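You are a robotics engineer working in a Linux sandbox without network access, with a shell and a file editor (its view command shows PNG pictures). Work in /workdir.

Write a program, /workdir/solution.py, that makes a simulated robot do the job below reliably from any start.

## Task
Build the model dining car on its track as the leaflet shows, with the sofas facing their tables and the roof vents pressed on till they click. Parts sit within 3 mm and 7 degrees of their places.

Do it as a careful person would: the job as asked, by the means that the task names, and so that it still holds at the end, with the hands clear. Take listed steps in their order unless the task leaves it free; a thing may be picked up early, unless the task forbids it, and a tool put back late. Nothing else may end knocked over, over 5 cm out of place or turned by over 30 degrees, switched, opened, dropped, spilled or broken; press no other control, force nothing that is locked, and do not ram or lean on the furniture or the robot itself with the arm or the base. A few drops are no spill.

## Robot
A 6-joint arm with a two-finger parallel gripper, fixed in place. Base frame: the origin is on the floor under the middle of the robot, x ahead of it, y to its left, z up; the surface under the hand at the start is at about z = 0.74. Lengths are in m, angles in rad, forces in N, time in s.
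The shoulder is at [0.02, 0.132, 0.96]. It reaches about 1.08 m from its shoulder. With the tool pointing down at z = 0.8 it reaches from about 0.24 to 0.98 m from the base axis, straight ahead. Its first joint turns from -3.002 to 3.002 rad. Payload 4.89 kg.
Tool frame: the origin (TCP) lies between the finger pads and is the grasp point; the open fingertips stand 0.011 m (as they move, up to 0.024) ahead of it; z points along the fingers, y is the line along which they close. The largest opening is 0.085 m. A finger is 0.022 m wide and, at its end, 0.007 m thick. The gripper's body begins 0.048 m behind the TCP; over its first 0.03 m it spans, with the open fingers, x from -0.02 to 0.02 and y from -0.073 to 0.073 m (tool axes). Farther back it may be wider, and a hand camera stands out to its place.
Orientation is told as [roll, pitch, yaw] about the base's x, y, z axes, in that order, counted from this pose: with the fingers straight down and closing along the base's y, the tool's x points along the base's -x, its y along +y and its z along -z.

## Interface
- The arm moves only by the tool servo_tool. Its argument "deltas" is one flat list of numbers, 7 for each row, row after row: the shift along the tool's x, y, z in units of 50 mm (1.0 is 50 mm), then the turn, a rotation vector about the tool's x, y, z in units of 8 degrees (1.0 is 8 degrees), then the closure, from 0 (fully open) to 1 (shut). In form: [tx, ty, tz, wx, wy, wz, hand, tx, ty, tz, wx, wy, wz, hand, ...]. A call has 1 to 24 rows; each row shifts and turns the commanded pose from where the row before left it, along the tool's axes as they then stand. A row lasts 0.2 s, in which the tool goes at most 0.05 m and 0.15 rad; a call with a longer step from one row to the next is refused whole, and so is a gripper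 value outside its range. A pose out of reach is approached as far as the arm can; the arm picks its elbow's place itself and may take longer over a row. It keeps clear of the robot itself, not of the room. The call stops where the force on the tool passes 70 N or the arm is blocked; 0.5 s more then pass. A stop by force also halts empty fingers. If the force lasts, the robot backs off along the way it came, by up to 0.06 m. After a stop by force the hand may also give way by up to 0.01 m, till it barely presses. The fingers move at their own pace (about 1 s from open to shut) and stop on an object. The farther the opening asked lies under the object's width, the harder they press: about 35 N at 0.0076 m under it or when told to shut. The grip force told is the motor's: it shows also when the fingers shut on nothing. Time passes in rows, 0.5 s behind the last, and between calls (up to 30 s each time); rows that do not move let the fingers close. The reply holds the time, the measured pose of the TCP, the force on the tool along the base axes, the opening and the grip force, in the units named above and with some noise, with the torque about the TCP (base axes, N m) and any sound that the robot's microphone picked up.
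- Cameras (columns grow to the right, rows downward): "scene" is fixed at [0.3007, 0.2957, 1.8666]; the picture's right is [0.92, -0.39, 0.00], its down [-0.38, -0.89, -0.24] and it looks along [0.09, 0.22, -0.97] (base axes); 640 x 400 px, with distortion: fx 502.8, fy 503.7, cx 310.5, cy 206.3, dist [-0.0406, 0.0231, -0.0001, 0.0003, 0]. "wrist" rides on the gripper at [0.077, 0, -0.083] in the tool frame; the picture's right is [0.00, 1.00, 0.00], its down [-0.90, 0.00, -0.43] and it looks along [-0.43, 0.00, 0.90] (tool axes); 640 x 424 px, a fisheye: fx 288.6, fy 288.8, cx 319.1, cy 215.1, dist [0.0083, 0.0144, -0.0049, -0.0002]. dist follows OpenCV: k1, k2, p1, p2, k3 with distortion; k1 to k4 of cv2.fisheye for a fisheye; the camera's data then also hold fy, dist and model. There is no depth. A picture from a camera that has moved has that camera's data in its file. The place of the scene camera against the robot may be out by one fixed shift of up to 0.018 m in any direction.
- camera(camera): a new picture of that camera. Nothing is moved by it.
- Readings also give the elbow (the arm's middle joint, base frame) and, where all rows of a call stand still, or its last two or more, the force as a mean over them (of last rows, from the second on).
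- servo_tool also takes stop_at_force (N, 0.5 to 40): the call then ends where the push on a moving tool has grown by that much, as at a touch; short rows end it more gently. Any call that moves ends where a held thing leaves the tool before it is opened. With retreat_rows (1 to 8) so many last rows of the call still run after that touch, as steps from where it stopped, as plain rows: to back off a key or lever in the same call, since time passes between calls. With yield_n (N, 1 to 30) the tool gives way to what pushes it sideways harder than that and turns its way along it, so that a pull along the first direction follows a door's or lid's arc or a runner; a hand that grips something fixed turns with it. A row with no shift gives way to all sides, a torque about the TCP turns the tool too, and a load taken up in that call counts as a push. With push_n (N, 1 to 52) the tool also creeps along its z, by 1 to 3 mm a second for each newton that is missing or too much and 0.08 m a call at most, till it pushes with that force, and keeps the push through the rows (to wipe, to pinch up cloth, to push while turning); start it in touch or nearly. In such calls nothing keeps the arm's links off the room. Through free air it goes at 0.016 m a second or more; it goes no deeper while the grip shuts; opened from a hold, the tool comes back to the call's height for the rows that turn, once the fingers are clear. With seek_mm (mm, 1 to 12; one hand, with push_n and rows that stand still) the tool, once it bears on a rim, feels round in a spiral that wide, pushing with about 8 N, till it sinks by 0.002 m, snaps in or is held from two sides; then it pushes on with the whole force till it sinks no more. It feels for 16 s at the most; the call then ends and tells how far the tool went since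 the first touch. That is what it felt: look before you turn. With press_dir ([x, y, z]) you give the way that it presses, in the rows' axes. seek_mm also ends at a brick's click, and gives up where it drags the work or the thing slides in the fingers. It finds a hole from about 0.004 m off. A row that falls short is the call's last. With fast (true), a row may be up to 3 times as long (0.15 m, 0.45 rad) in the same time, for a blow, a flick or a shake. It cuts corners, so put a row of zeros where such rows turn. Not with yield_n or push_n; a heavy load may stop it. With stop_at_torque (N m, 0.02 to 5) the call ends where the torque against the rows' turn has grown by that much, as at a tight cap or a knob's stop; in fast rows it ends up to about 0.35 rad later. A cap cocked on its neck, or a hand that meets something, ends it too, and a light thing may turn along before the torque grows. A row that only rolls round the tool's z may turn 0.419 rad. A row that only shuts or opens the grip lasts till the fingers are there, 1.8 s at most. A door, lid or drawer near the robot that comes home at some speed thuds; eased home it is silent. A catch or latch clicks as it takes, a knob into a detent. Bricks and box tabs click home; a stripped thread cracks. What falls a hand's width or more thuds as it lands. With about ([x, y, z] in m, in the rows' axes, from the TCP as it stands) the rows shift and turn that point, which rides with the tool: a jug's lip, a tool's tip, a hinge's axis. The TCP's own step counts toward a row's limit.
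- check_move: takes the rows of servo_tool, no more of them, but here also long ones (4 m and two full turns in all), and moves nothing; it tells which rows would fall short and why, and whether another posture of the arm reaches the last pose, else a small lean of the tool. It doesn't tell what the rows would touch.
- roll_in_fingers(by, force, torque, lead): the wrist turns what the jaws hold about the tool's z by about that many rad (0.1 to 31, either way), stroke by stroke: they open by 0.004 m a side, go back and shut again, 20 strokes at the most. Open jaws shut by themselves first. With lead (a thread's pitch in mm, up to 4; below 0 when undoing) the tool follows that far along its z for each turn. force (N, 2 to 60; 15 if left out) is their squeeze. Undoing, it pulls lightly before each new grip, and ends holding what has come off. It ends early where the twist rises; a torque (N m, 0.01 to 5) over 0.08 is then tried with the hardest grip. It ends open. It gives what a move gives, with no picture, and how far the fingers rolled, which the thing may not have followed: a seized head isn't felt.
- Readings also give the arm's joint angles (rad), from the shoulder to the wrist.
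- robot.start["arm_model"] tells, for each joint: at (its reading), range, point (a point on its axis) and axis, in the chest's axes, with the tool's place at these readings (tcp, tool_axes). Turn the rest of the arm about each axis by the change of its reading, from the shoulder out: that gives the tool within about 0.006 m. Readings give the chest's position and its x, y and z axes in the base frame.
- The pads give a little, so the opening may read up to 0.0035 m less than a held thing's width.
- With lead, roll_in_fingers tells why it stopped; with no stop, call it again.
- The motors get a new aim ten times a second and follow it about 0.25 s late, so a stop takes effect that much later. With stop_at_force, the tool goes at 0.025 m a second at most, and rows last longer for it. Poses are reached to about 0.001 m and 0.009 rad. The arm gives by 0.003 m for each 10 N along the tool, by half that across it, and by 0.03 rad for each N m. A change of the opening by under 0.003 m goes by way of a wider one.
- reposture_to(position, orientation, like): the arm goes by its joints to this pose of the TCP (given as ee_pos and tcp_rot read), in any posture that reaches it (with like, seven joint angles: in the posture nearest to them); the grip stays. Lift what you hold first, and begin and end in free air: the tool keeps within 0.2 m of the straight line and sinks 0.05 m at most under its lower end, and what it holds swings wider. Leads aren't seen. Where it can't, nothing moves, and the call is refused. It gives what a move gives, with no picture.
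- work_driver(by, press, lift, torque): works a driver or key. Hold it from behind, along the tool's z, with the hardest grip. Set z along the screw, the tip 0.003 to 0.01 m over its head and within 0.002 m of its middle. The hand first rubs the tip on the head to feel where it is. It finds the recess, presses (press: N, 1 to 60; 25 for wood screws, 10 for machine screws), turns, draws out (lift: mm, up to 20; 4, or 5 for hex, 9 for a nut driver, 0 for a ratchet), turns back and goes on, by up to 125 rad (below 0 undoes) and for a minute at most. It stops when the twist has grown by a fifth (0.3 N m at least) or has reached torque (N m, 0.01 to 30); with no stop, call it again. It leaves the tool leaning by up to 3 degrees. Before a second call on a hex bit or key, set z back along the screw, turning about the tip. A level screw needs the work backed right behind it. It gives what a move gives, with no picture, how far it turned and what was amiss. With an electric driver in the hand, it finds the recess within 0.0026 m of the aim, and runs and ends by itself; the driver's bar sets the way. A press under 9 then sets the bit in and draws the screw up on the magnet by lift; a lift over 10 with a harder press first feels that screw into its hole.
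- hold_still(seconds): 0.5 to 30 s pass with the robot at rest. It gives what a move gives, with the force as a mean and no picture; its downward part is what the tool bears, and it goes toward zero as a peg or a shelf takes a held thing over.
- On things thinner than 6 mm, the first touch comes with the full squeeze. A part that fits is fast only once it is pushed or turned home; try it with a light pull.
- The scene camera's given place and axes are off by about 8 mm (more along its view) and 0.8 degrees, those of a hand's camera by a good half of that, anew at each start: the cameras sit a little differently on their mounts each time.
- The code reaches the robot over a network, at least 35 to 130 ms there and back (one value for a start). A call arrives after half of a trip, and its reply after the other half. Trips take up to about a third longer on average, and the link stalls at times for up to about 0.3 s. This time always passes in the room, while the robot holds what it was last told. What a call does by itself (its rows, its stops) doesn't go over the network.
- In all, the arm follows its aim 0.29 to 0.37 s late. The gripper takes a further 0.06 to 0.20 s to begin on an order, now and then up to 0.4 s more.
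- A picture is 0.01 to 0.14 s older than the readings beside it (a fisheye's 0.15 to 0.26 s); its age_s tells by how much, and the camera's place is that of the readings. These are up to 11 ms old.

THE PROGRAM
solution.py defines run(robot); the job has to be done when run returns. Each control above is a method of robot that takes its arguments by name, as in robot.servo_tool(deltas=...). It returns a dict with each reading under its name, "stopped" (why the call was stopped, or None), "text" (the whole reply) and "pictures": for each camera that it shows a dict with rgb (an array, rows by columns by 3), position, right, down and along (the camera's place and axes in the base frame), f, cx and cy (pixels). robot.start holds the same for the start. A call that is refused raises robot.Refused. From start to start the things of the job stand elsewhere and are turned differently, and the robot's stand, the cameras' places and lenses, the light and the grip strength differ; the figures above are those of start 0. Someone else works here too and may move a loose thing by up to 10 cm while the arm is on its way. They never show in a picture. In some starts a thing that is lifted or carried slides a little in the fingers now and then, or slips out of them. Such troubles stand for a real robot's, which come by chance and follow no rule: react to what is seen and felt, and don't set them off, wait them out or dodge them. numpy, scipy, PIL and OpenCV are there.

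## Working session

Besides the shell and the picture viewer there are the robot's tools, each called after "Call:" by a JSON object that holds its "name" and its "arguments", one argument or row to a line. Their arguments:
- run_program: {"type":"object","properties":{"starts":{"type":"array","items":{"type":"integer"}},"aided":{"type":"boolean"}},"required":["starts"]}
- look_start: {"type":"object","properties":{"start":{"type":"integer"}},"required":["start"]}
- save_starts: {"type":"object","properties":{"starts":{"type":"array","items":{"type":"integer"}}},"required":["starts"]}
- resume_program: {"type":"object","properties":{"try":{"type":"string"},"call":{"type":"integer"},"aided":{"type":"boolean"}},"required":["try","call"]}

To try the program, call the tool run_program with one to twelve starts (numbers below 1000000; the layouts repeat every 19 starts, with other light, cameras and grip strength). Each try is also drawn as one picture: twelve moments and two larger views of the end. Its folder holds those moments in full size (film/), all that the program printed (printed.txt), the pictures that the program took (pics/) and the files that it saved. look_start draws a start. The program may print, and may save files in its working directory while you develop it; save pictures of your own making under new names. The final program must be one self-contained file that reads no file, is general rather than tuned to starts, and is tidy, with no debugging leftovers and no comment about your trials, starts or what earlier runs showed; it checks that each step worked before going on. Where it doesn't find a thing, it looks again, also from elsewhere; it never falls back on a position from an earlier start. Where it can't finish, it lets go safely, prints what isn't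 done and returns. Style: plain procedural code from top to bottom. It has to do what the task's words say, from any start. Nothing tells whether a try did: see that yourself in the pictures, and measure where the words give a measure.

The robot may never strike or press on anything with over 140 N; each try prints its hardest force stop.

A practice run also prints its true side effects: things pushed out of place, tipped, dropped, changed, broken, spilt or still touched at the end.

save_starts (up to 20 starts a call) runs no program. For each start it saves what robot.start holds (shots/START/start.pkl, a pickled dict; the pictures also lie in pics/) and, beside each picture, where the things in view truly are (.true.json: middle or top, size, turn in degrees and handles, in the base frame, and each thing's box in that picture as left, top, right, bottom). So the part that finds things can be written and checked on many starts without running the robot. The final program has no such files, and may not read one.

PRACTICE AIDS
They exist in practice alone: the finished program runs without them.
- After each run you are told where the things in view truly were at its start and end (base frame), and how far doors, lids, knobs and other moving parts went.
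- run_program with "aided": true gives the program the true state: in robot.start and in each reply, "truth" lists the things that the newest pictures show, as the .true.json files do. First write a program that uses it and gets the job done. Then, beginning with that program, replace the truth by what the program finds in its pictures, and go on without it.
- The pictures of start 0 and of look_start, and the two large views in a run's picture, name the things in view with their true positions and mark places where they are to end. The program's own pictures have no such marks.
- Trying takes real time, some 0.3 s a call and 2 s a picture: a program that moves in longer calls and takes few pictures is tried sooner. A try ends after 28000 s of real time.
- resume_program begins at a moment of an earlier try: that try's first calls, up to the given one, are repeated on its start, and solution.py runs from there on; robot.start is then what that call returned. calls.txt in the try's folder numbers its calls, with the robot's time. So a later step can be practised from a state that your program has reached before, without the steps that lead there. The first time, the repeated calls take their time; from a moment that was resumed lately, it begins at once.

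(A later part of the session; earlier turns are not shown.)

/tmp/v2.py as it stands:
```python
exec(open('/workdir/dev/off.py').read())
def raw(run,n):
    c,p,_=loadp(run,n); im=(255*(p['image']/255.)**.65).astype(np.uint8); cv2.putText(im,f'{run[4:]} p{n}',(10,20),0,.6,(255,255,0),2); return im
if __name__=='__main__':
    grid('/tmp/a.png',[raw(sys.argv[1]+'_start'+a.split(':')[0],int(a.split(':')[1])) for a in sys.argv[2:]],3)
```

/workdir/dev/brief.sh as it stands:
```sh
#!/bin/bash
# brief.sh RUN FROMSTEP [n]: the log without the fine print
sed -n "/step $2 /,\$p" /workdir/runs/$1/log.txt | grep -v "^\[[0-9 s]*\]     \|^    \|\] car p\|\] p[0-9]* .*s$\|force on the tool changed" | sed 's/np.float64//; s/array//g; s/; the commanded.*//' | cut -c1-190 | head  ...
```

```bash
cd /workdir; dev/brief.sh 034_start84 12 70; echo; dev/brief.sh 034_start85 2 50
```

```text
[348 780s] ===== step 12 wall (0, 23.55, 53, 0) real 773
[358 805s] found wall [363.07 802.24 746.29 137.9 ] tilt 0 TRUE d [-0.1 -0.2 -0.1] yaw -42.0 tilt 0
[358 805s] grip of 20 0.1s ('fit', [-222.0, -0.0], 4, 15, ([ 0.  ,  0.  , 55.19]), 'cost 1.6', 'stretch 752')
[365 819s] pick p075 gap 3.8 F [ 0.01 -0.01  0.13] [-0.17  0.    0.62  0.    1.99  0.  ] TRUE d [-0.5  0.5 -0.1] yaw -42.0 tilt 0
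[366 822s] TEST DROP wall [593.01 523.01 823.57 135.15] track [-0.7  73.46 83.28] 24 30
[368 827s] MISHAP wall it slipped out of the fingers (next t16) tool [573.3  505.13 911.3  -44.9 ] line ['insert', 'travel', 'partial', 'set_opening', 'g', 'g', 'follow', 'note_reading', 'no
[383 862s] LOCATE p078-081 44s [573.38 505.37 855.49 135.1 ] -> (([605.81, 536.11, 742.41, 135.25]), 'tilt 70', (1.4700239160266944), 'TRUE d [-0.4 -0.6 -1. ] yaw -45.0 tilt 70')
[383 862s] found wall [605.81 536.11 742.41 135.25] tilt 70 TRUE d [-0.4 -0.6 -1. ] yaw -45.0 tilt 70
[383 862s] grip of 106 1.2s ('SHIFT', [-45.0, 0.0], 7, 14, ([ 0.  , 22.96, 46.  ]), 'cost 6.4', 'stretch 714')
[384 889s]   at [617.8  509.33 973.2   -8.91] [-189.    9.] F [0.07 0.02 0.15] gap 13.9 True
[386 898s]   at [584.   514.23 827.8  135.31] [-45.   0.] F [-0.4   0.24  0.22] gap 13.9 True
[387 901s]   at [583.4  514.33 790.3  135.31] [-45.   0.] F [ 0.07  0.19 -0.14] gap 13.9 True
[389 903s]   at [583.4  514.33 790.3  135.31] [-45.   0.] F [ 0.23  0.29 -0.16] gap 13.9 True
[390 904s]   at [580.2  511.33 779.9  134.79] [-45.  -0.] F [-0.05  0.1   0.04] gap 13.9 True
[391 906s]   at [580.5  511.73 781.3  134.91] [-45.  -0.] F [-0.22  0.09  2.22] gap 0.1 True
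[392 907s]   at [580.1  511.63 779.9  134.91] [-45.  -0.] F [0.09 0.28 0.99] gap 13.9 True
[393 909s]   at [583.4  513.43 790.8  134.91] [-45.  -0.] F [-0.1  -0.05  0.35] gap 13.9 True
[393 909s] MISHAP wall it could not be taken (next t17) tool [583.4  513.43 790.8  134.91] line ['g', 'g', 'pick_up']
[409 950s] LOCATE p085-088 51s [605.44 535.96 742.41 -44.91] -> (([608.2 , 538.08, 742.36, 135.16]), 'tilt 90', (1.3043339599067283), 'TRUE d [-0.7 -0.5 -0.4] yaw -45.0 tilt 90')
[409 950s] found wall [608.2  538.08 742.36 135.16] tilt 90 TRUE d [-0.7 -0.5 -0.4] yaw -45.0 tilt 90
[409 950s] grip of 106 0.2s None
[409 950s] way out [-20.   0.   0.]
[410 981s]   at [609.3  494.73 974.3  -47.3 ] [-227.    8.] F [-0.01 -0.15 -0.14] gap 0.0 True
[411 986s]   at [ 582.8   534.23  822.1  -149.86] [30. -0.] F [-0.01  0.18 -0.29] gap 0.0 True
[412 988s]   at [ 584.2   534.53  782.6  -149.86] [30. -0.] F [0.02 0.   0.26] gap 0.0 True
[413 991s]   at [ 584.3   534.43  767.7  -149.86] [30. -0.] F [0.8 0.3 0.6] gap 0.0 False
[414 994s]   at [ 564.5   534.63  767.9  -149.86] [30. -0.] F [ 3.   -0.18  4.84] gap 0.0 True
[415 996s]   at [ 564.9   534.53  811.9  -149.86] [30. -0.] F [-0.2  -0.34  0.2 ] gap 0.0 True
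[415 996s] DRAGGED wall [608.2  538.08 742.36 135.16] -> [588.2  538.08 742.36 135.16] 29s
[431 1035s] LOCATE p091-094 41s [588.2  538.08 742.36 135.16] -> (([607.17, 538.63, 742.36, 135.07]), 'tilt 90', (1.3024411974397825), 'TRUE d [-0.7 -0.1 -0.4] yaw -45.0 tilt 90')
[431 1035s] found wall [607.17 538.63 742.36 135.07] tilt 90 TRUE d [-0.7 -0.1 -0.4] yaw -45.0 tilt 90
[431 1035s] grip of 106 0.1s None
[431 1035s] way out [-17.32  10.     0.  ]
[432 1055s]   at [612.3  500.43 975.5  -36.02] [-216.    9.] F [-0.19 -0.2   0.01] gap 0.0 True
[433 1060s]   at [ 581.4   534.93  822.5  -149.92] [30.  0.] F [-0.1  -0.26  0.3 ] gap 0.0 True
[434 1063s]   at [ 582.8   534.73  782.5  -149.92] [30.  0.] F [-0.15  0.2   0.14] gap 0.0 True
[435 1066s]   at [ 582.    534.43  767.6  -149.92] [30.  0.] F [ 0.1 -0.5 -0.1] gap 0.0 False
[436 1068s]   at [ 565.5   544.73  767.7  -149.81] [30.  0.] F [ 1.09 -1.28  4.5 ] gap 0.0 True
[437 1070s]   at [ 565.9   545.53  811.4  -149.92] [30.  0.] F [-0.02  0.13  0.01] gap 0.0 True
[437 1070s] DRAGGED wall [607.17 538.63 742.36 135.07] -> [589.85 548.63 742.36 135.07] 21s
[452 1108s] LOCATE p097-100 47s [589.85 548.63 742.36 135.07] -> (([598.64, 546.72, 742.36, -44.95]), 'tilt 90', (1.3618791154798695), 'TRUE d [-0.1 -0.2 -0.4] yaw -45.0 tilt 90')
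[452 1108s] found wall [598.64 546.72 742.36 -44.95] tilt 90 TRUE d [-0.1 -0.2 -0.4] yaw -45.0 tilt 90
[452 1108s] grip of 106 0.2s None
[452 1108s] way out [-7.07 -7.07  0.  ]
[453 1134s]   at [614.2  521.13 975.8   -6.39] [-186.    9.] F [ 0.08 -0.12 -0.06] gap 0.0 True
[455 1141s]   at [ 595.    522.43  821.9  -149.81] [30.  0.] F [ 0.5 -0.5  0.4] gap 0.0 True
[456 1144s]   at [ 595.2   522.63  783.2  -149.81] [30.  0.] F [-0.01 -0.25  0.03] gap 0.0 True
[457 1146s]   at [ 594.9   522.53  767.7  -149.81] [30.  0.] F [-0.1  0.1 -0.3] gap 0.0 False
[458 1148s]   at [ 588.4   516.23  767.8  -149.81] [30.  0.] F [2.15 1.34 4.41] gap 0.0 True
[459 1150s]   at [ 587.9   515.63  810.8  -149.81] [30.  0.] F [ 0.16 -0.03 -0.02] gap 0.0 True
[459 1150s] DRAGGED wall [598.64 546.72 742.36 -44.95] -> [591.57 539.65 742.36 -44.95] 25s
[474 1188s] LOCATE p103-106 47s [591.57 539.65 742.36 -44.95] -> (([599.21, 546.8 , 742.36, 135.23]), 'tilt 90', (1.3738437441174132), 'TRUE d [-0.8 -0.2 -0.4] yaw -45.0 tilt 90')
[474 1188s] found wall [599.21 546.8  742.36 135.23] tilt 90 TRUE d [-0.8 -0.2 -0.4] yaw -45.0 tilt 90
[474 1188s] grip of 106 0.2s None
[474 1188s] way out [ -0. -20.   0.]
[475 1217s]   at [610.8  499.73 974.7  -42.03] [-222.    9.] F [-0.03 -0.21 -0.02] gap 0.0 True
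[476 1222s]   at [ 573.9   544.03  822.2  -150.09] [30.  0.] F [-0.01  0.34 -0.24] gap 0.0 True
[477 1225s]   at [ 575.    542.93  782.5  -150.03] [30.  0.] F [ 0.3   0.15 -0.1 ] gap 0.0 True
[478 1228s]   at [ 574.9   542.83  767.8  -150.03] [30.  0.] F [-0.2 -0.1 -0.5] gap 0.0 False
[479 1230s]   at [ 574.7   523.23  767.8  -150.09] [30.  0.] F [0.11 2.6  4.38] gap 0.0 True
[480 1232s]   at [ 573.9   524.53  811.7  -149.98] [30. -0.] F [ 0.03 -0.06  0.36] gap 0.0 True
[480 1232s] DRAGGED wall [599.21 546.8  742.36 135.23] -> [599.21 526.8  742.36 135.23] 33s
[496 1271s] LOCATE p109-112 36s [599.21 526.8  742.36 135.23] -> (([599.44, 546.3 , 742.36, -44.83]), 'tilt 90', (1.412482951858296), 'TRUE d [-1.  -0.7 -0.4] yaw -45.0 tilt 90')
[496 1271s] found wall [599.44 546.3  742.36 -44.83] tilt 90 TRUE d [-1.  -0.7 -0.4] yaw -45.0 tilt 90
[496 1271s] grip of 106 0.1s None
[496 1271s] way out [-7.07 -7.07  0.  ]
[497 1290s]   at [606.3  501.83 974.   -41.57] [-222.    9.] F [-0.15  0.09 -0.12] gap 0.0 True
[498 1295s]   at [ 596.2   520.33  823.1  -149.69] [30. -0.] F [-0.35 -0.21 -0.18] gap 0.0 True
[499 1298s]   at [ 595.6   522.03  782.6  -150.21] [30. -0.] F [ 0.09 -0.1  -0.05] gap 0.0 True
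[500 1300s]   at [ 595.5   522.03  767.6  -150.21] [30. -0.] F [-0.1  0.2 -0.2] gap 0.0 False

[98 230s] ===== step 2 floor (0, 0, 43, 0) real 232
[101 236s] found floor [326.74 289.62 740.35 136.48] tilt 0 TRUE d [-0.7  1.4 -0.9] yaw -43.0 tilt 0
[101 236s] grip of 40 0.1s ('fit', [-44.0, 0.0], 58, 69, ([ 0.  ,  0.  , 21.24]), 'cost 1.3', 'stretch 274')
[108 252s] pick p030 gap 57.9 F [-0.03  0.    0.46] [-0.38  0.   -0.9   0.    2.    0.  ] TRUE d [0.3 1.1 0.1] yaw -44.0 tilt 0
[109 254s] STOPPED stopped in row 7: the held thing left the tool
[109 254s] MISHAP floor it slipped out of the fingers (next t05) tool [361.49 337.19 819.4  136.23] line ['insert', 'insert', 'travel', 'g', 'g', 'follow', 'note_reading', 'note_reading']
[119 278s] p034 [390. 324. 988.  -8.] 1.5s +table(304,464,68|1.53) +sofa(392,377,46|1.64) -table(300,445,103|1.87) -sofa(370,362,92|1.65)
[119 278s] LOCATE p031-034 61s [361.71 336.79 799.05 136.23] -> (([357.26, 331.87, 740.35, -48.71]), 'tilt 0', (2.004115123651527), 'TRUE d [-0.3  0.1 -0.9] yaw -49.0 tilt 0')
[119 278s] found floor [357.26 331.87 740.35 -48.71] tilt 0 TRUE d [-0.3  0.1 -0.9] yaw -49.0 tilt 0
[119 278s] grip of 40 1.0s ('fit', [-49.0, 0.0], 58, 69, ([40.  ,  0.  , 21.24]), 'cost 11.8', 'stretch 325')
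[127 326s] pick p035 gap 58.0 F [ 0.12 -0.14  0.09] [-0.68  0.    0.31  0.    2.    0.  ] TRUE d [-0.2  0.4  0.1] yaw -48.0 tilt 0
[131 339s] in hand p036 [-0.09  0.19 -0.03 -0.05  0.25 -3.88] gap 58.0  TRUE d [-0.22 -0.5  -0.3 ] tilt 0
[132 342s] hover [-0.94  0.06 12.54  5.04  0.23 -2.47] TRUE d [ 0.   0.4 -0.4] yaw 135.0 tilt 0
[134 349s] lower -> -0.26
[137 352s] CHECK p037 floor True vs seat [-0.54 -0.46 -1.96] TRUE d [ 0.1  0.9 -0.9] yaw 135.0 tilt 0
[137 352s] ===== step 3 counter (0, 0, 53, 0) real 360
[141 361s] found counter [357.07 838.75 740.35  57.95] tilt 0 TRUE d [-1.1  0.3 -0.6] yaw 58.0 tilt 0
[141 361s] grip of 24 0.4s None
[141 361s] grip of 3525 1.0s ('SHIFT', [-32.0, 0.0], 22, np.int64(33), ([ 0.  , -0.07, 26.01]), 'cost 3.0', 'stretch 781')
[145 373s] MISHAP counter it could not be taken (next t07) tool [356.89 838.89 811.1  148.2 ] line ['g', 'g', 'pick_up']
[157 403s] LOCATE p040-043 40s [357.07 838.75 740.35  57.95] -> (([ 406.65,  865.54,  740.37, -114.83]), 'tilt 0', (1.7859883761251514), 'TRUE d [-0.6  0.5 -0.6] yaw 65.0 tilt 0')
[157 403s] found counter [ 406.65  865.54  740.37 -114.83] tilt 0 TRUE d [-0.6  0.5 -0.6] yaw 65.0 tilt 0
[157 403s] grip of 24 0.1s None
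[157 403s] grip of 3525 13.2s None
[157 403s] way out [-69.28 -40.     0.  ]
[157 403s] MISHAP counter there is no way to get at it (next t08) tool [340.19 843.89 882.9   14.64] line ['g', 'drag_clear']
[170 465s] LOCATE p044-047 53s [ 406.65  865.54  740.37 -114.83] -> (([ 406.67,  865.67,  740.37, -114.98]), 'tilt 0', (1.8628664649396072), 'TRUE d [-0.7  0.3 -0.6] yaw 65.0 tilt 0')
[170 465s] found counter [ 406.67  865.67  740.37 -114.98] tilt 0 TRUE d [-0.7  0.3 -0.6] yaw 65.0 tilt 0
[170 465s] grip of 24 0.1s None
[170 465s] grip of 3525 12.3s None
[170 465s] way out [-69.28 -40.     0.  ]
[170 465s] MISHAP counter there is no way to get at it (next t09) tool [338.09 862.09 883.    -1.07] line ['g', 'drag_clear']
[181 525s] LOCATE p048-051 54s [ 406.67  865.67  740.37 -114.98] -> (([ 406.89,  865.76,  740.37, -114.72]), 'tilt 0', (1.9690630863746272), 'TRUE d [-0.9  0.2 -0.6] yaw 65.0 tilt 0')
[181 525s] found counter [ 406.89  865.76  740.37 -114.72] tilt 0 TRUE d [-0.9  0.2 -0.6] yaw 65.0 tilt 0
[181 525s] grip of 24 0.1s None
[181 525s] grip of 3525 12.5s None
[181 525s] way out [-69.28 -40.     0.  ]
[181 525s] MISHAP counter there is no way to get at it (next t10) tool [339.09 848.49 882.5   10.23] line ['g', 'drag_clear']
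[193 585s] LOCATE p052-055 50s [ 406.89  865.76  740.37 -114.72] -> (([ 406.64,  865.67,  740.37, -114.4 ]), 'tilt 0', (1.7384208362022768), 'TRUE d [-0.6  0.3 -0.6] yaw 65.0 tilt 0')
[193 585s] found counter [ 406.64  865.67  740.37 -114.4 ] tilt 0 TRUE d [-0.6  0.3 -0.6] yaw 65.0 tilt 0
[193 585s] grip of 24 0.1s None
[193 585s] grip of 3525 12.7s None
[193 585s] way out [-69.28 -40.     0.  ]
[193 585s] MISHAP counter there is no way to get at it (next t11) tool [340.59 842.09 882.5   16.19] line ['g', 'drag_clear']
[205 647s] LOCATE p056-059 54s [ 406.64  865.67  740.37 -114.4 ] -> (([ 406.83,  865.61,  740.37, -115.51]), 'tilt 0', (1.9314167876001953), 'TRUE d [-0.8  0.4 -0.6] yaw 65.0 tilt 0')
[205 647s] found counter [ 406.83  865.61  740.37 -115.51] tilt 0 TRUE d [-0.8  0.4 -0.6] yaw 65.0 tilt 0
[205 647s] grip of 24 0.0s None
[205 647s] grip of 3525 13.2s None
[205 647s] way out [-69.28 -40.     0.  ]
[205 647s] MISHAP counter there is no way to get at it (next t12) tool [338.39 854.49 882.     4.1 ] line ['g', 'drag_clear']
```

```bash
cd /workdir; cat dev/src/e_grasp.py
```

```text
# ---------------------------------------------------------------- choosing a grip

# The ways to pinch a part: along which of its axes, the width there and the middle of that width.
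PINCHES = dict(bogie=[(1, 46, 0), (0, 66, 0)], floor=[(1, 58, 0)],
               counter=[(1, 36, 0), (0, 22, 0), (2, 38.5, 19.2)], table=[(1, 36, 0), (0, 24, 0), (2, 21.3, 10.6)],
               sofa=[(1, 36, 0), (0, 18, 0), (2, 29, 14.4)], end=[(1, 58, 0), (0, 29, -2), (2, 50, 25)],
               wall=[(1, 4, 0)], roof=[(1, 58, 0)], vent=[(1, 17, 0)])
# To be fitted into the car, a part is pinched across from above: the heights over its foot
# that the fingertips may then have, and how far off its middle they may be.
TIP_HEIGHTS = dict(bogie=(9, 14), floor=(2, 4), counter=(6, 14), table=(7, 14), sofa=(3, 8), end=(30, 38),
                   wall=(31,), roof=(2, 4), vent=(2.5,))
SHIFTS = dict(floor=(0, 20, -20, 40, -40), roof=(0, 20, -20, 40, -40), wall=(0, 28, -28, 56, -56),
              sofa=(0, -5), vent=(0,))


def twins_of(kind, pose):
    """The poses in which the part looks just the same."""
    turns = dict(sofa=1, end=1, vent=12).get(kind, 2)
    return [pose @ at(yaw=2 * np.pi * k / turns) for k in range(turns)]


def grip_of(pose, tool, width, cost, rest=None, way=None, spares=(11, 7)):
    """A grip on a part that lies in this pose, with the tool's pose on the part and the width pinched.

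    The fingers come in at the first pose of way, wider by one of the spares, and go along it as they shut.
    A grip with a rest only serves to lay the part down elsewhere, that way up.
    """
    return dict(pose=pose, tool=tool, width=width, cost=cost, rest=rest, way=way or [tool], spares=spares)


def fitting_grips(cell, thing, seat):
    """The grips in which the part can go straight into its seat."""
    kind, track, width = thing['kind'], cell['track']['pose'], PINCHES[thing['kind']][0][1]
    outward = apply(inverse(track), seat[:3, 3])[0] * track[:3, 0]
    grips = []
    for pose, side, (i, height), (j, shift) in product(
            twins_of(kind, thing['pose']), (0, np.pi), enumerate(TIP_HEIGHTS[kind]),
            enumerate(SHIFTS.get(kind, (0, 5, -5)))):
        tool = tool_pose((shift, 0, height + finger_reach(width)), side)
        if pose[2, 2] > 0.88 and reachable(cell, seat @ tool):
            camera_inside = (seat @ tool)[:3, 0] @ outward < -20
            turn = abs(last_joint(seat @ tool) - last_joint(pose @ tool))
            grips.append(grip_of(pose, tool, width, 2 * i + 3 * j + 3 * camera_inside + turn / 2))
    return grips


def resting_poses(kind, pose, axis):
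    """How a part that is pinched along this axis may be laid down: upright or on a side; a roof also on its back.

    A vent may be let go aslant, as it rocks back onto its wide foot.
    """
    up = pose[2, :3] * (np.arange(3) != axis)
    side = abs(up[:2]).argmax() if axis == 2 else 1 - axis
    on_side = np.cross(np.copysign(np.eye(3)[side], up[side]), (0, 0, np.pi / 2))
    turns, poses = [np.zeros(3)] if axis < 2 and up[2] > -0.35 else [], []
    if kind == 'roof':
        turns = turns or [np.array([np.pi, 0, 0])]
    elif up[2] < 0.7:
        turns += [on_side, on_side / 3] if kind == 'vent' else [on_side]
    for turn in turns:
        corners = apply(rigid(turn=turn), SHAPES[kind]['corners'])
        poses.append(rigid(-np.append((corners.min(0) + corners.max(0))[:2] / 2, corners[:, 2].min()), turn))
    return poses


def pinches(kind, pose, axis, width, middle):
    """The tool's poses on the part, with slanted fingers too, in which the pads hold it along this axis.

    Each comes with a cost, which is low for upright fingers that hold much of the part near its middle.
    """
    cloud, across = SHAPES[kind]['cloud'], np.eye(3)[axis]
    up = pose[2, :3] * (1 - across) / np.linalg.norm(pose[2, :3] * (1 - across))
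    level = np.eye(4)
    level[:3, :3] = np.c_[np.cross(across, up), across, up]
    points = apply(inverse(level), cloud)
    level = level @ at(points[:, 0].mean(), middle, points[:, 2].min())
    for side, tilt, height, shift in product((0, np.pi), np.arange(-1.05, 0.6, 0.2625), (2, 6, 12, 20, 30, 55),
                                             (0, 4, -4, 9, -9, 20, -20, 40, -40)):
        tips = level @ tool_pose((shift, 0, height + 11 * abs(np.sin(tilt))), side, tilt)
        x, y, z = apply(inverse(tips), cloud).T
        pressed = (abs(x) < 11) & (z < 0) & (z > -36) & (abs(abs(y) - width / 2) < 1.5)
        depth = min(-z[pressed & (y * s > 0)].min(initial=0) for s in BOTH)
        if depth > 3:
            lever = np.linalg.norm(apply(pose, cloud[pressed].mean(0))[:2] - apply(pose, cloud.mean(0))[:2])
            cost = 4 * abs(tilt) + max(14 - depth, 0) / 1.5 + np.sqrt(lever) + 40 / pressed.sum()
            yield tips @ at(z=-finger_reach(width)), cost


def shifting_grips(kind, part_pose):
    """The grips in which the part can be laid down elsewhere, upright if it can be."""
    grips = turning_grips(part_pose) if kind == 'roof' else []
    skews = (0, 0.22, -0.22, 0.44, -0.44) if SHAPES[kind]['radius'] < 50 else (0,)
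    poses = twins_of(kind, part_pose)[:6 if kind == 'vent' and abs(part_pose[2, 2]) > 0.99 else 1]
    for pose, (axis, width, middle) in product(poses, PINCHES[kind]):
        if abs(pose[2, axis]) > 0.45:
            continue
        for (tool, cost), rest in product(pinches(kind, pose, axis, width, middle), resting_poses(kind, pose, axis)):
            if -1.1 < yaw_and_tilt(rest @ tool)[1] < 0.6 and lowest_of(hand_solids(width)[:2], rest @ tool) > 1.5:
                grips += [grip_of(pose, tool, width, cost + 20 * (rest[2, 2] < 0.8) + 20 * abs(skew), rest,
                                  [skewed(pose, tool, skew)], np.array([11, 7]) + 30 * abs(skew)) for skew in skews]
    return grips


def skewed(pose, tool, skew):
    """The tool's pose on the part, turned about the plumb line; the fingers then turn the part as they shut."""
    tips = apply(tool, (0, 0, 15))
    return rigid(tips, skew * pose[2, :3]) @ at(*-tips) @ tool


def face_up(wall_pose):
    return max(twins_of('wall', wall_pose), key=lambda pose: pose[2, 1])


def lying_flat(foot):
    """A wall that lies face up, with its foot this far along y."""
    return rigid((0, foot, 2.1), (np.pi / 2, 0, 0))


def flat_grips(wall_pose):
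    """The grips across a fallen wall, or across one of its rails, in which it can be laid over an edge of the rack."""
    pose, grips = face_up(wall_pose), []
    spans = (49.6, 24.8, (0, 28, 56, 84, 112)), (20, 10, (0, 58, 86)), (7, 46, (0, 58, 86))
    for (width, middle, shifts), side, way, depth in product(spans, (0, np.pi), BOTH, (4, -0.8)):
        face = rigid((0, -2.1, middle), (-np.pi / 2, 0, 0))
        grips += [grip_of(pose, face @ tool_pose((way * shift, 0, finger_reach(width) - depth), side), width,
                          shift / 12 - width / 8 - depth, lying_flat(24.8)) for shift in shifts]
    return grips if pose[2, 1] > 0.8 else []


def scooping_grips(wall_pose):
    """The grips for a fallen wall with room under its top edge: the fingers raise that edge as they shut.

    Those near its ends only serve to stand it in the rack again.
    """
    pose, edge = face_up(wall_pose), np.array([0, -2.1, 49.6])
    raised = rigid(turn=(min(np.arcsin(pose[2, 2].clip(-1, 1)) - np.pi / 4, 0), 0, 0))
    grips = []
    for side, shift in product((0, np.pi), range(-112, 113, 28)):
        tool = tool_pose((shift, 0, 36.6 + finger_reach(4)), side)
        way = [at(*edge - apply(raised, edge)) @ raised @ at(y=8.4) @ tool, raised @ tool]
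        cost, rest = (-30, None) if abs(shift) < 60 else (0, np.eye(4))
        grips.append(grip_of(pose, tool, 4, cost + abs(shift) / 6, rest, way, (23,)))
    return grips if pose[2, 2] > -0.1 and abs(pose[2, 0]) < 0.3 else []


def turning_grips(roof_pose):
    """The slanted grips near the ends of a roof that lies on its back, in which it can be turned over."""
    tool = rigid((0, 0, 14.75), (np.pi, 0, 0)) @ tool_pose((95, 0, 12.5), 0, -1.05) @ at(z=-finger_reach(58))
    return [dict(grip_of(pose, tool, 58, -20, np.eye(4)), turning=True)
            for pose in twins_of('roof', roof_pose) if pose[2, 2] < -0.9]


def lowest_of(solids, pose):
    return apply(pose, np.vstack([part['corners'] for part in solids]))[:, 2].min()


def room_for(cell, tool, gap, points):
    """How far the hand stays from the points as it comes in to this pose; 0 if it can't come there."""
    hand, back = hand_solids(gap), tool @ at(z=-45)
    if lowest_of(hand, tool) < cell['table'] + 1.5 or not all(
            reachable(cell, pose) for pose in (tool, back, at(z=60) @ tool)):
        return 0.0
    room = 30.0
    for pose in (tool, tool @ at(z=-22), back, at(z=25) @ back):
        if room > 1.5:
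            room = min(room, distance_to(hand, pose, points))
    return room


def between_pads(tool, gap, points):
    """Whether any of the points is between the fingers."""
    x, y, z = apply(inverse(tool @ at(z=finger_reach(gap))), points).T
    return ((abs(x) < 11) & (abs(y) < gap / 2) & (z < -3) & (z > -45)).any()


def best_grip(cell, thing, grips):
    """The best of the grips that is in reach, has room, takes nothing else along and has not just failed.

    It comes with the opening to come in with.
    """
    points, others, best = obstacle_points(cell), obstacle_points(cell, but=thing), None
    grips = [grip for grip in grips if not any(
        max(offset(grip['pose'] @ grip['way'][0], tool, 30)) < 4 for tool in cell['failed poses'])]
    for grip in grips:
        grip['cost'] += abs(last_joint(grip['pose'] @ grip['way'][0]))
    for grip in sorted(grips, key=lambda grip: grip['cost']):
        for spare in grip['spares']:
            if best and grip['cost'] > best['cost']:
                return best
            tool, opening = grip['pose'] @ grip['way'][0], min(grip['width'] + spare, 85)
            if len(grip['way']) == 1 and between_pads(tool, opening, others):
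                continue
            room = room_for(cell, tool, opening, points)
            cost = grip['cost'] + 2 * max(5 - room, 0)
            if room > 1.5 and (not best or cost < best['cost']):
                best = dict(grip, cost=cost, opening=opening)
    return best


def under_car(cell, thing):
    """Whether some of the part lies under the car's floor, or nearly."""
    points = apply(thing['pose'], SHAPES[thing['kind']]['cloud'])
    return any((abs(apply(inverse(floor['pose']), points) - (0, 0, -30)) < (158, 34, 37)).all(1).any()
               for floor in things_of(cell, 'floor', True))


def choose_grip(cell, thing, seat):
    """A grip that takes the part straight to its seat, else one to lay it down better with, else None."""
    if grip := best_grip(cell, thing, fitting_grips(cell, thing, seat)):
        return grip
    if thing['kind'] == 'wall':
        may_rise = thing['pose'][2, 2] > 0.7 or not under_car(cell, thing)
        return best_grip(cell, thing, flat_grips(thing['pose']) + scooping_grips(thing['pose']) * bool(may_rise))
    return best_grip(cell, thing, shifting_grips(thing['kind'], thing['pose']))


# ---------------------------------------------------------------- taking a part and laying it down

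def look_at(cell, thing):
    """Look closely at a loose thing; returns it as it now stands, or None if it isn't about there."""
    pose, kind = thing['pose'], thing['kind']
    picture = look_from(cell, views_of(pose[:3, 3], 100 + 0.7 * SHAPES[kind]['radius'],
                                       heading(pose[:3, 3]) + np.array([0, 0.7, -0.7, 1.4, -1.4])))
    if picture is None:
        return None
    if stands_loose(cell, thing):
        thing.update(identify(cell, picture, kind, *pose[:2, 3]) or {})
    else:
        thing['pose'] = refit(cell, picture, thing)[0]
    update_things(cell, picture)
    return nearest_of(cell, kind, pose)


def can_wait(cell, thing):
    """Whether the part is a fallen wall that is in nothing's way: it is raised more easily on the empty rack."""
    return thing['kind'] == 'wall' and all(
        gap_between(thing, other) > 6 for other in cell['things'] if other is not thing)


def find_part(cell, kind, seat):
    """A loose part of this kind, measured from near by; one that has just been lost comes first."""
    lost = locate(cell, kind, cell['lost'].pop(kind)) if kind in cell['lost'] else None
    if lost and not can_wait(cell, lost):
        return lost
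    search_table(cell, {kind: 1} if kind in NEEDED else {})
    if parts := things_of(cell, kind):
        thing = min(parts, key=lambda part: (can_wait(cell, part), apart(part['pose'], seat)))
        if found := lost if thing is lost else look_at(cell, thing):
            return found
        raise Mishap('it is not where it was')
    for x, y in STATIONS:
        if thing := locate(cell, kind, cell['track']['pose'] @ at(x, y)):
            return thing
    raise Unfinished(f'no {kind} was found')


def pick_up(cell, thing, grip):
    """Go over the part, measure it once more, and take it with this grip."""
    thing['pose'], width = grip['pose'], grip['width']
    cloud = apply(inverse(grip['tool']), SHAPES[thing['kind']]['cloud'])
    back = at(z=cloud[np.hypot(cloud[:, 0], cloud[:, 1]) < 45, 2].min() - 8 - finger_reach(width))
    set_opening(cell, grip['opening'])
    travel(cell, thing['pose'] @ grip['way'][0] @ back)
    picture = photograph(cell)
    loose = stands_loose(cell, thing)
    pose, quality = fit_edges(cell, [picture], thing, LEVEL, (6, 3, 1.5)) if loose else refit(cell, picture, thing)
    if quality > 0.35 and colour_share(cell, picture, thing)[1] > 0.3:
        thing['pose'], way = pose, [pose @ tool for tool in grip['way']]
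        move_to(cell, way[0] @ back)
        if move_to(cell, way[0], step=4, stop_at_force=5):
            settle(cell, way[0], 0.9)
            cell['closure'] = 1.0
            for tool in way[1:]:
                move_to(cell, tool, step=12)
            set_opening(cell, 0)
            if (0.9 if grip['rest'] is None else 0.3) * width - 1 < cell['gap'] < width + grip['spares'][-1] - 4:
                # Shutting squares the part between the pads; what is left of the miss stays.
                miss = inverse(cell['tool']) @ way[-1]
                thing['in hand'] = rigid(miss[:3, 3] * (1, 0, 1), turn_of(miss) * (0, 1, 0)) @ inverse(grip['tool'])
                thing.update(grip=grip, gap=cell['gap'])
                cell['held'] = thing
                return
            set_opening(cell, grip['opening'])
        cell['failed poses'].append(way[0])
        move_to(cell, cell['aim'] @ back, step=10)
    lose(cell, thing)
    raise Mishap('it could not be taken')


def let_go(cell):
    """Open the fingers a little and draw them back clear of the part."""
    held, cell['held'] = cell['held'], None
    set_opening(cell, held['grip']['width'] + 9)
    move_to(cell, cell['aim'] @ at(z=-55), step=10)


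def table_places(cell):
    """Poses in which the held part can lie on the table: first those near by, well in reach and with much room."""
    held, edges, tree = cell['held'], cell['table edges'], cKDTree(obstacle_points(cell)[:, :2])
    rest = np.eye(4) if held['grip']['rest'] is None else held['grip']['rest']
    cloud = SHAPES[held['kind']]['cloud']
    spots = apply(cell['track']['pose'], np.mgrid[-500:500:20, -200:300:20, :1].reshape(3, -1).T)
    awkward = (abs(np.hypot(*spots[:, :2].T) - 630) - 170).clip(0)
    costs = np.linalg.norm(spots - held['pose'][:3, 3], axis=1) + 3 * awkward
    options = []
    for yaw in heading(cell['track']['pose'][:3, 0]) + np.arange(12) * np.pi / 6:
        outlines = spots[:, None, :2] + apply(at(yaw=yaw) @ rest, cloud[::len(cloud) // 40 + 1])[:, :2]
        on_table = (outlines @ edges[:, :2].T + edges[:, 2] < 0).all((1, 2))
        room = tree.query(outlines, distance_upper_bound=60)[0].min(1).clip(0, 60)
        turn = np.linalg.norm(turn_of(inverse(at(yaw=yaw) @ rest) @ held['pose']))
        options += [(costs[i] - 8 * room[i] + 20 * turn, at(*spots[i], yaw) @ rest)
                    for i in np.flatnonzero(on_table & (room > 8))]
    return [pose for _, pose in sorted(options, key=lambda option: option[0])]


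def rack_places(cell):
    """Poses for the held wall: upright in a slot of the rack, or flat on it with its top edge standing out."""
    held, stand = cell['held'], things_of(cell, 'empty_rack', True)[0]
    if held['grip']['width'] < 5:
        poses = [pose for side in BOTH for pose in twins_of('wall', stand['pose'] @ at(0, RACK_Y * side, RACK_Z))]
    else:
        edges = [(x, 42 * side, np.pi * (side > 0)) for x in (0, 70, -70) for side in BOTH]
        edges += [(140 * side, 0, side * np.pi / 2) for side in BOTH]
        ledges = [stand['pose'] @ at(x, y, RACK_TOP, yaw) @ lying_flat(34.6) for x, y, yaw in edges]
        poses = [pose for pose in ledges
                 if best_grip(cell, held, [grip for grip in scooping_grips(pose) if grip['rest'] is None])]
    points = obstacle_points(cell, but=stand)
    return sorted((pose for pose in poses if distance_to(SHAPES['wall']['solids'], pose, points) > 3),
                  key=lambda pose: apart(pose, held['pose']))


def way_down(held, place):
    """The tool's poses that lay the held part in this place.

    A roof that is being turned over is stood on its far end, and swivels between the pads as the hand sinks.
    """
    if not held['grip'].get('turning'):
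        return [place @ inverse(held['in hand'])]
    return [place @ tool_pose((248 * np.cos(a) - 153 - 40 * a, 0, 240 * np.sin(a) + 4), np.pi, 0.3 + 1.25 * a)
            @ at(z=-finger_reach(58)) for a in np.linspace(0.8, 0, 24)]


def free_places(cell, first):
    """The places for the held part at which the hand has room as well: this first one, then the best of the others."""
    held, points = cell['held'], obstacle_points(cell)
    on_rack, room, lift = (rack_places(cell), 1.5, 6) if held['kind'] == 'wall' else ([], 8, 0)
    for place in sorted(on_rack + table_places(cell), key=lambda place: not np.array_equal(place, first)):
        way = way_down(held, place)
        if (all(apart(way[0], tool) > 25 for tool in cell['failed poses'])
                and all(map(wrist_is_free, line(cell['aim'], way[0], 100)))
                and all(room_for(cell, at(z=lift) @ tool, held['grip']['width'] + 9, points) > room
                        for tool in way[::4])):
            yield place


def choose_place(cell, first=None):
    """The best free place for the held part; if it won't be upright there, one from which it can be set upright."""
    held, righting = cell['held'], []
    rest = held['grip']['rest']
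    if rest is not None and rest[2, 2] < 0.8:
        righting = [grip for grip in shifting_grips(held['kind'], rest) if grip['rest'][2, 2] > 0.8]
    places = []
    for place in islice(free_places(cell, first), 80):
        grips = [dict(grip, pose=place @ inverse(rest) @ grip['pose']) for grip in righting]
        if not grips or best_grip(cell, held, grips):
            return place
        places.append(place)
    if not places:
        raise Mishap('there is no room to lay it down')
    return places[0]


def set_down(cell):
    """Lay the held part on the table, or a wall on the rack, after a look at whether the place is still free."""
    held, place = cell['held'], choose_place(cell)
    try:
        travel(cell, at(z=55) @ way_down(held, place)[0])
        update_things(cell, photograph(cell))
        place = choose_place(cell, place)
        travel(cell, at(z=20) @ way_down(held, place)[0])
    except Mishap:
        cell['failed poses'].append(way_down(held, place)[0])
        raise
    follow(cell, [at(z=20) @ tool for tool in way_down(held, place)], rest=0, stop_at_force=15)
    move_up(cell, -26, step=1.5, stop_at_force=3)
    let_go(cell)
    held['pose'] = place
    lose(cell, held)


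def ways_out(cell, thing, others):
    """Level shifts of the part: first those that give it room without pushing it into the other things."""
    cloud = apply(thing['pose'], SHAPES[thing['kind']]['cloud'])
    cloud, edges = cloud[::len(cloud) // 150 + 1], cell['table edges']
    others = others[others[:, 2] > cloud[:, 2].min() + 2]
    in_plan, in_space, options = cKDTree(others[:, :2]), cKDTree(others), []
    for angle in np.arange(24) * np.pi / 12:
        brushed = 0.0
        for length in range(10, 90, 10):
            shift = length * np.array([np.cos(angle), np.sin(angle), 0])
            brushed += (in_space.query(cloud + shift)[0] < 4).mean()
            cramped = (50 - in_plan.query((cloud + shift)[:, :2])[0].clip(0, 50)).mean()
            outside = ((cloud + shift)[:, :2] @ edges[:, :2].T + edges[:, 2]).max().clip(0)
            far = max(np.hypot(*(cloud.mean(0) + shift)[:2]) - 800, 0)
            options.append((cramped + 100 * brushed + outside + far / 5 + abs(length - 30) / 10, shift))
    return [shift for _, shift in sorted(options, key=lambda option: option[0])]


def draw_out(cell):
    """Slide the part that has just been taken out from under the car: lifted there, it would tip the car over."""
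    held, others = cell['held'], obstacle_points(cell)
    if not under_car(cell, held):
        return
    for shift in ways_out(cell, held, others):
        hands = [at(*share * shift + (0, 0, 3)) @ cell['aim'] for share in (0.5, 1)]
        if (np.linalg.norm(shift) < 55 and not under_car(cell, dict(held, pose=at(*0.7 * shift) @ held['pose']))
                and all(distance_to(hand_solids(cell['gap']), hand, others) > 1 for hand in hands)):
            move_to(cell, hands[-1], step=3, stop_at_force=5)
            break
    if under_car(cell, held):
        cell['failed poses'].append(cell['aim'])
        let_go(cell)
        lose(cell, held)
        raise Mishap('it is still under the car')


def drag_clear(cell, thing):
    """Press the shut fingers on a part that offers no grip, and drag it to where it has more room."""
    lose(cell, thing)
    others, cloud = obstacle_points(cell), apply(thing['pose'], SHAPES[thing['kind']]['cloud'])
    shift, middle, options = ways_out(cell, thing, others)[0], cloud.mean(0), []
    for spot, yaw, tilt in product(cloud[::len(cloud) // 25 + 1], np.arange(12) * np.pi / 6, (0, 0.3, -0.3, -0.6)):
        top = cloud[np.hypot(*(cloud - spot)[:, :2].T) < 12, 2].max() + 11 * abs(np.sin(tilt))
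        tool = tool_pose((*spot[:2], top), yaw, tilt) @ at(z=-finger_reach(0))
        options.append((np.hypot(*(spot - middle)[:2]) + 30 * abs(tilt) + abs(last_joint(tool)), tool))
    for _, tool in sorted(options, key=lambda option: option[0]):
        if all(room_for(cell, at(*share * shift) @ tool, 0, others) > 3 for share in (0, 0.5, 1)):
            set_opening(cell, 0)
            travel(cell, tool @ at(z=-15))
            move_to(cell, tool @ at(z=6), step=2, stop_at_force=3)
            follow(cell, line(cell['aim'], at(*shift) @ cell['aim'], 3), push_n=4, stop_at_force=15)
            move_to(cell, cell['tool'] @ at(z=-45), step=10)
            lose(cell, dict(thing, pose=at(*shift) @ thing['pose']))
            return
    raise Mishap('there is no way to get at it')
```

```bash
cd /workdir; cat /tmp/q.py; cat dev/off.py | head -60; python /tmp/v2.py 034 85:43 85:42 84:94 84:93; ls runs/034_start84 | head -5
```

```text
exec(open('/workdir/dev/off.py').read())
def show(g): return None if g is None else ('SHIFT' if g['rest'] is not None else 'fit', np.degrees(yaw_and_tilt(g['pose']@g['way'][0])).round().tolist(), g['width'], g['opening'], g['tool'][:3,3], round(g['cost'],1))
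for a in sys.argv[1:]:
    run,n,kind,si=a.split(':'); c,p,_=loadp(run,int(n)); c['failed poses']=[]; c['lost']={}
    t=min(things_of(c,kind),key=lambda t:apart(t['pose'],c['tool']))
    t0=time.time(); g=choose_grip(c,t,seat_of(c,*STEPS[int(si)])); print(a,xya(t['pose']),'tilt',np.degrees(np.arccos(t['pose'][2,2])).round(),show(g),'%.1fs'%(time.time()-t0))
    if g is None:
        print('  way out',ways_out(c,t,obstacle_points(c,but=t))[0], 'track y', c['track']['pose'][:3,1])
# offline helpers: loads the program's source into this namespace
import sys,time,glob,pickle,json; sys.path.insert(0,'/workdir/dev')
for _f in sorted(glob.glob('/workdir/dev/src/[a-y]*.py')): exec(compile(open(_f).read(),_f,'exec'))
import cam
np.set_printoptions(precision=2,suppress=True,linewidth=200)
FIX0=rigid((.12,.29,-6.45),(-2.4e-3,-6.37e-3,3.44e-3))
def toolof(r):
    t=at(*np.array(r['ee_pos'])*1000); t[:3,:3]=Rotation.from_euler('xyz',r['tcp_rot']).as_matrix()@np.diag([-1,1,-1]); return t
MOUNT=rigid((77,0,-83),np.array([-348.6,-348.8,1543.8])/1000)
def newcell(r,fix=np.eye(4),gap=85): return {'mount':MOUNT,'held':None,'tool':toolof(r),'gap':gap,'camera fix':fix,'table':740.,'things':[],'table tone':np.array([-.2,-.35,4.4])}
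COL=np.array([(0,0,0),(0,110,0),(70,70,70),(150,150,150),(255,255,255),(230,190,130),(120,60,20),(0,60,255),(200,0,255),(255,230,0),(255,0,0)],np.uint8)
def draw(cell,pic,things,z=1,im=None,col=(0,255,255)):
    if im is None: im=cv2.resize((255*(pic['image']/255.)**.65).astype(np.uint8),None,fx=z,fy=z,interpolation=cv2.INTER_CUBIC)
    for t in things:
        p,_,_=visible_edges(SHAPES[t['kind']]['solids'],apply(inverse(t['pose']),camera_pose(cell,pic)[:3,3]))
        for u in (project(cell,pic,apply(t['pose'],p))+.5)*z-.5: cv2.circle(im,(int(u[0]*16),int(u[1]*16)),8+2*z,col,-1,cv2.LINE_AA,4)
    return im
def grid(n,a,k=3):
    a=a+[a[0]*0]*(-len(a)%k); cam.save(n,np.vstack([np.hstack(a[i:i+k]) for i in range(0,len(a),k)]))
def xya(p): return np.array([p[0,3],p[1,3],p[2,3],np.degrees(heading(p[:3,0]))])
KIND={'bogie':'bogie','carriage floor':'floor','model sofa':'sofa','model table':'table','model counter':'counter','carriage end':'end','window wall':'wall','carriage roof':'roof','roof vent':'vent'}
def loadp(run,n):
    d=pickle.load(open(glob.glob(f'/workdir/runs/{run}/p{n:03d}.pkl')[0],'rb')); d['shot']['rgb']=cv2.imdecode(d['shot']['rgb'],1); cell=d['cell']; cell['truth']=d['truth']; cell['calls']=d['calls']; cell.setdefault('mount',MOUNT)
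    return cell,prepare_picture(cell,d['shot']),d['shot']
def v6(p): return np.r_[p[:3,3],turn_of(p)*1000]
def errdraw(cell,pic,thing,pose=None,z=3,box=None,size=600):
    pose=thing['pose'] if pose is None else pose
    e=find_edges(cell,pic,thing,pose,1.5); r,_=edge_errors(cell,e,pose,pose); uv=project(cell,pic,apply(pose,e['points']))
    ctr=(uv.min(0)+uv.max(0))/2 if box is None else np.array(box)
    if z is None: z=size/(np.ptp(uv,axis=0).max()+24)
    M=np.array([[z,0,size/2-z*ctr[0]],[0,z,size/2-z*ctr[1]]])
    im=cv2.warpAffine((255*(pic['image']/255.)**.6).astype(np.uint8),M,(size,size),flags=cv2.INTER_CUBIC)
    for u,x,w in zip(uv,r,e['weights']):
        p=M@[*u,1]; cv2.circle(im,(int(p[0]*16),int(p[1]*16)),20,(0,0,255) if w<0.1 else (0,255,255) if abs(x)<0.4 else (255,0,0),-1,cv2.LINE_AA,4)
    return im
calls.txt
film
film.png
log.txt
p001.pkl
```

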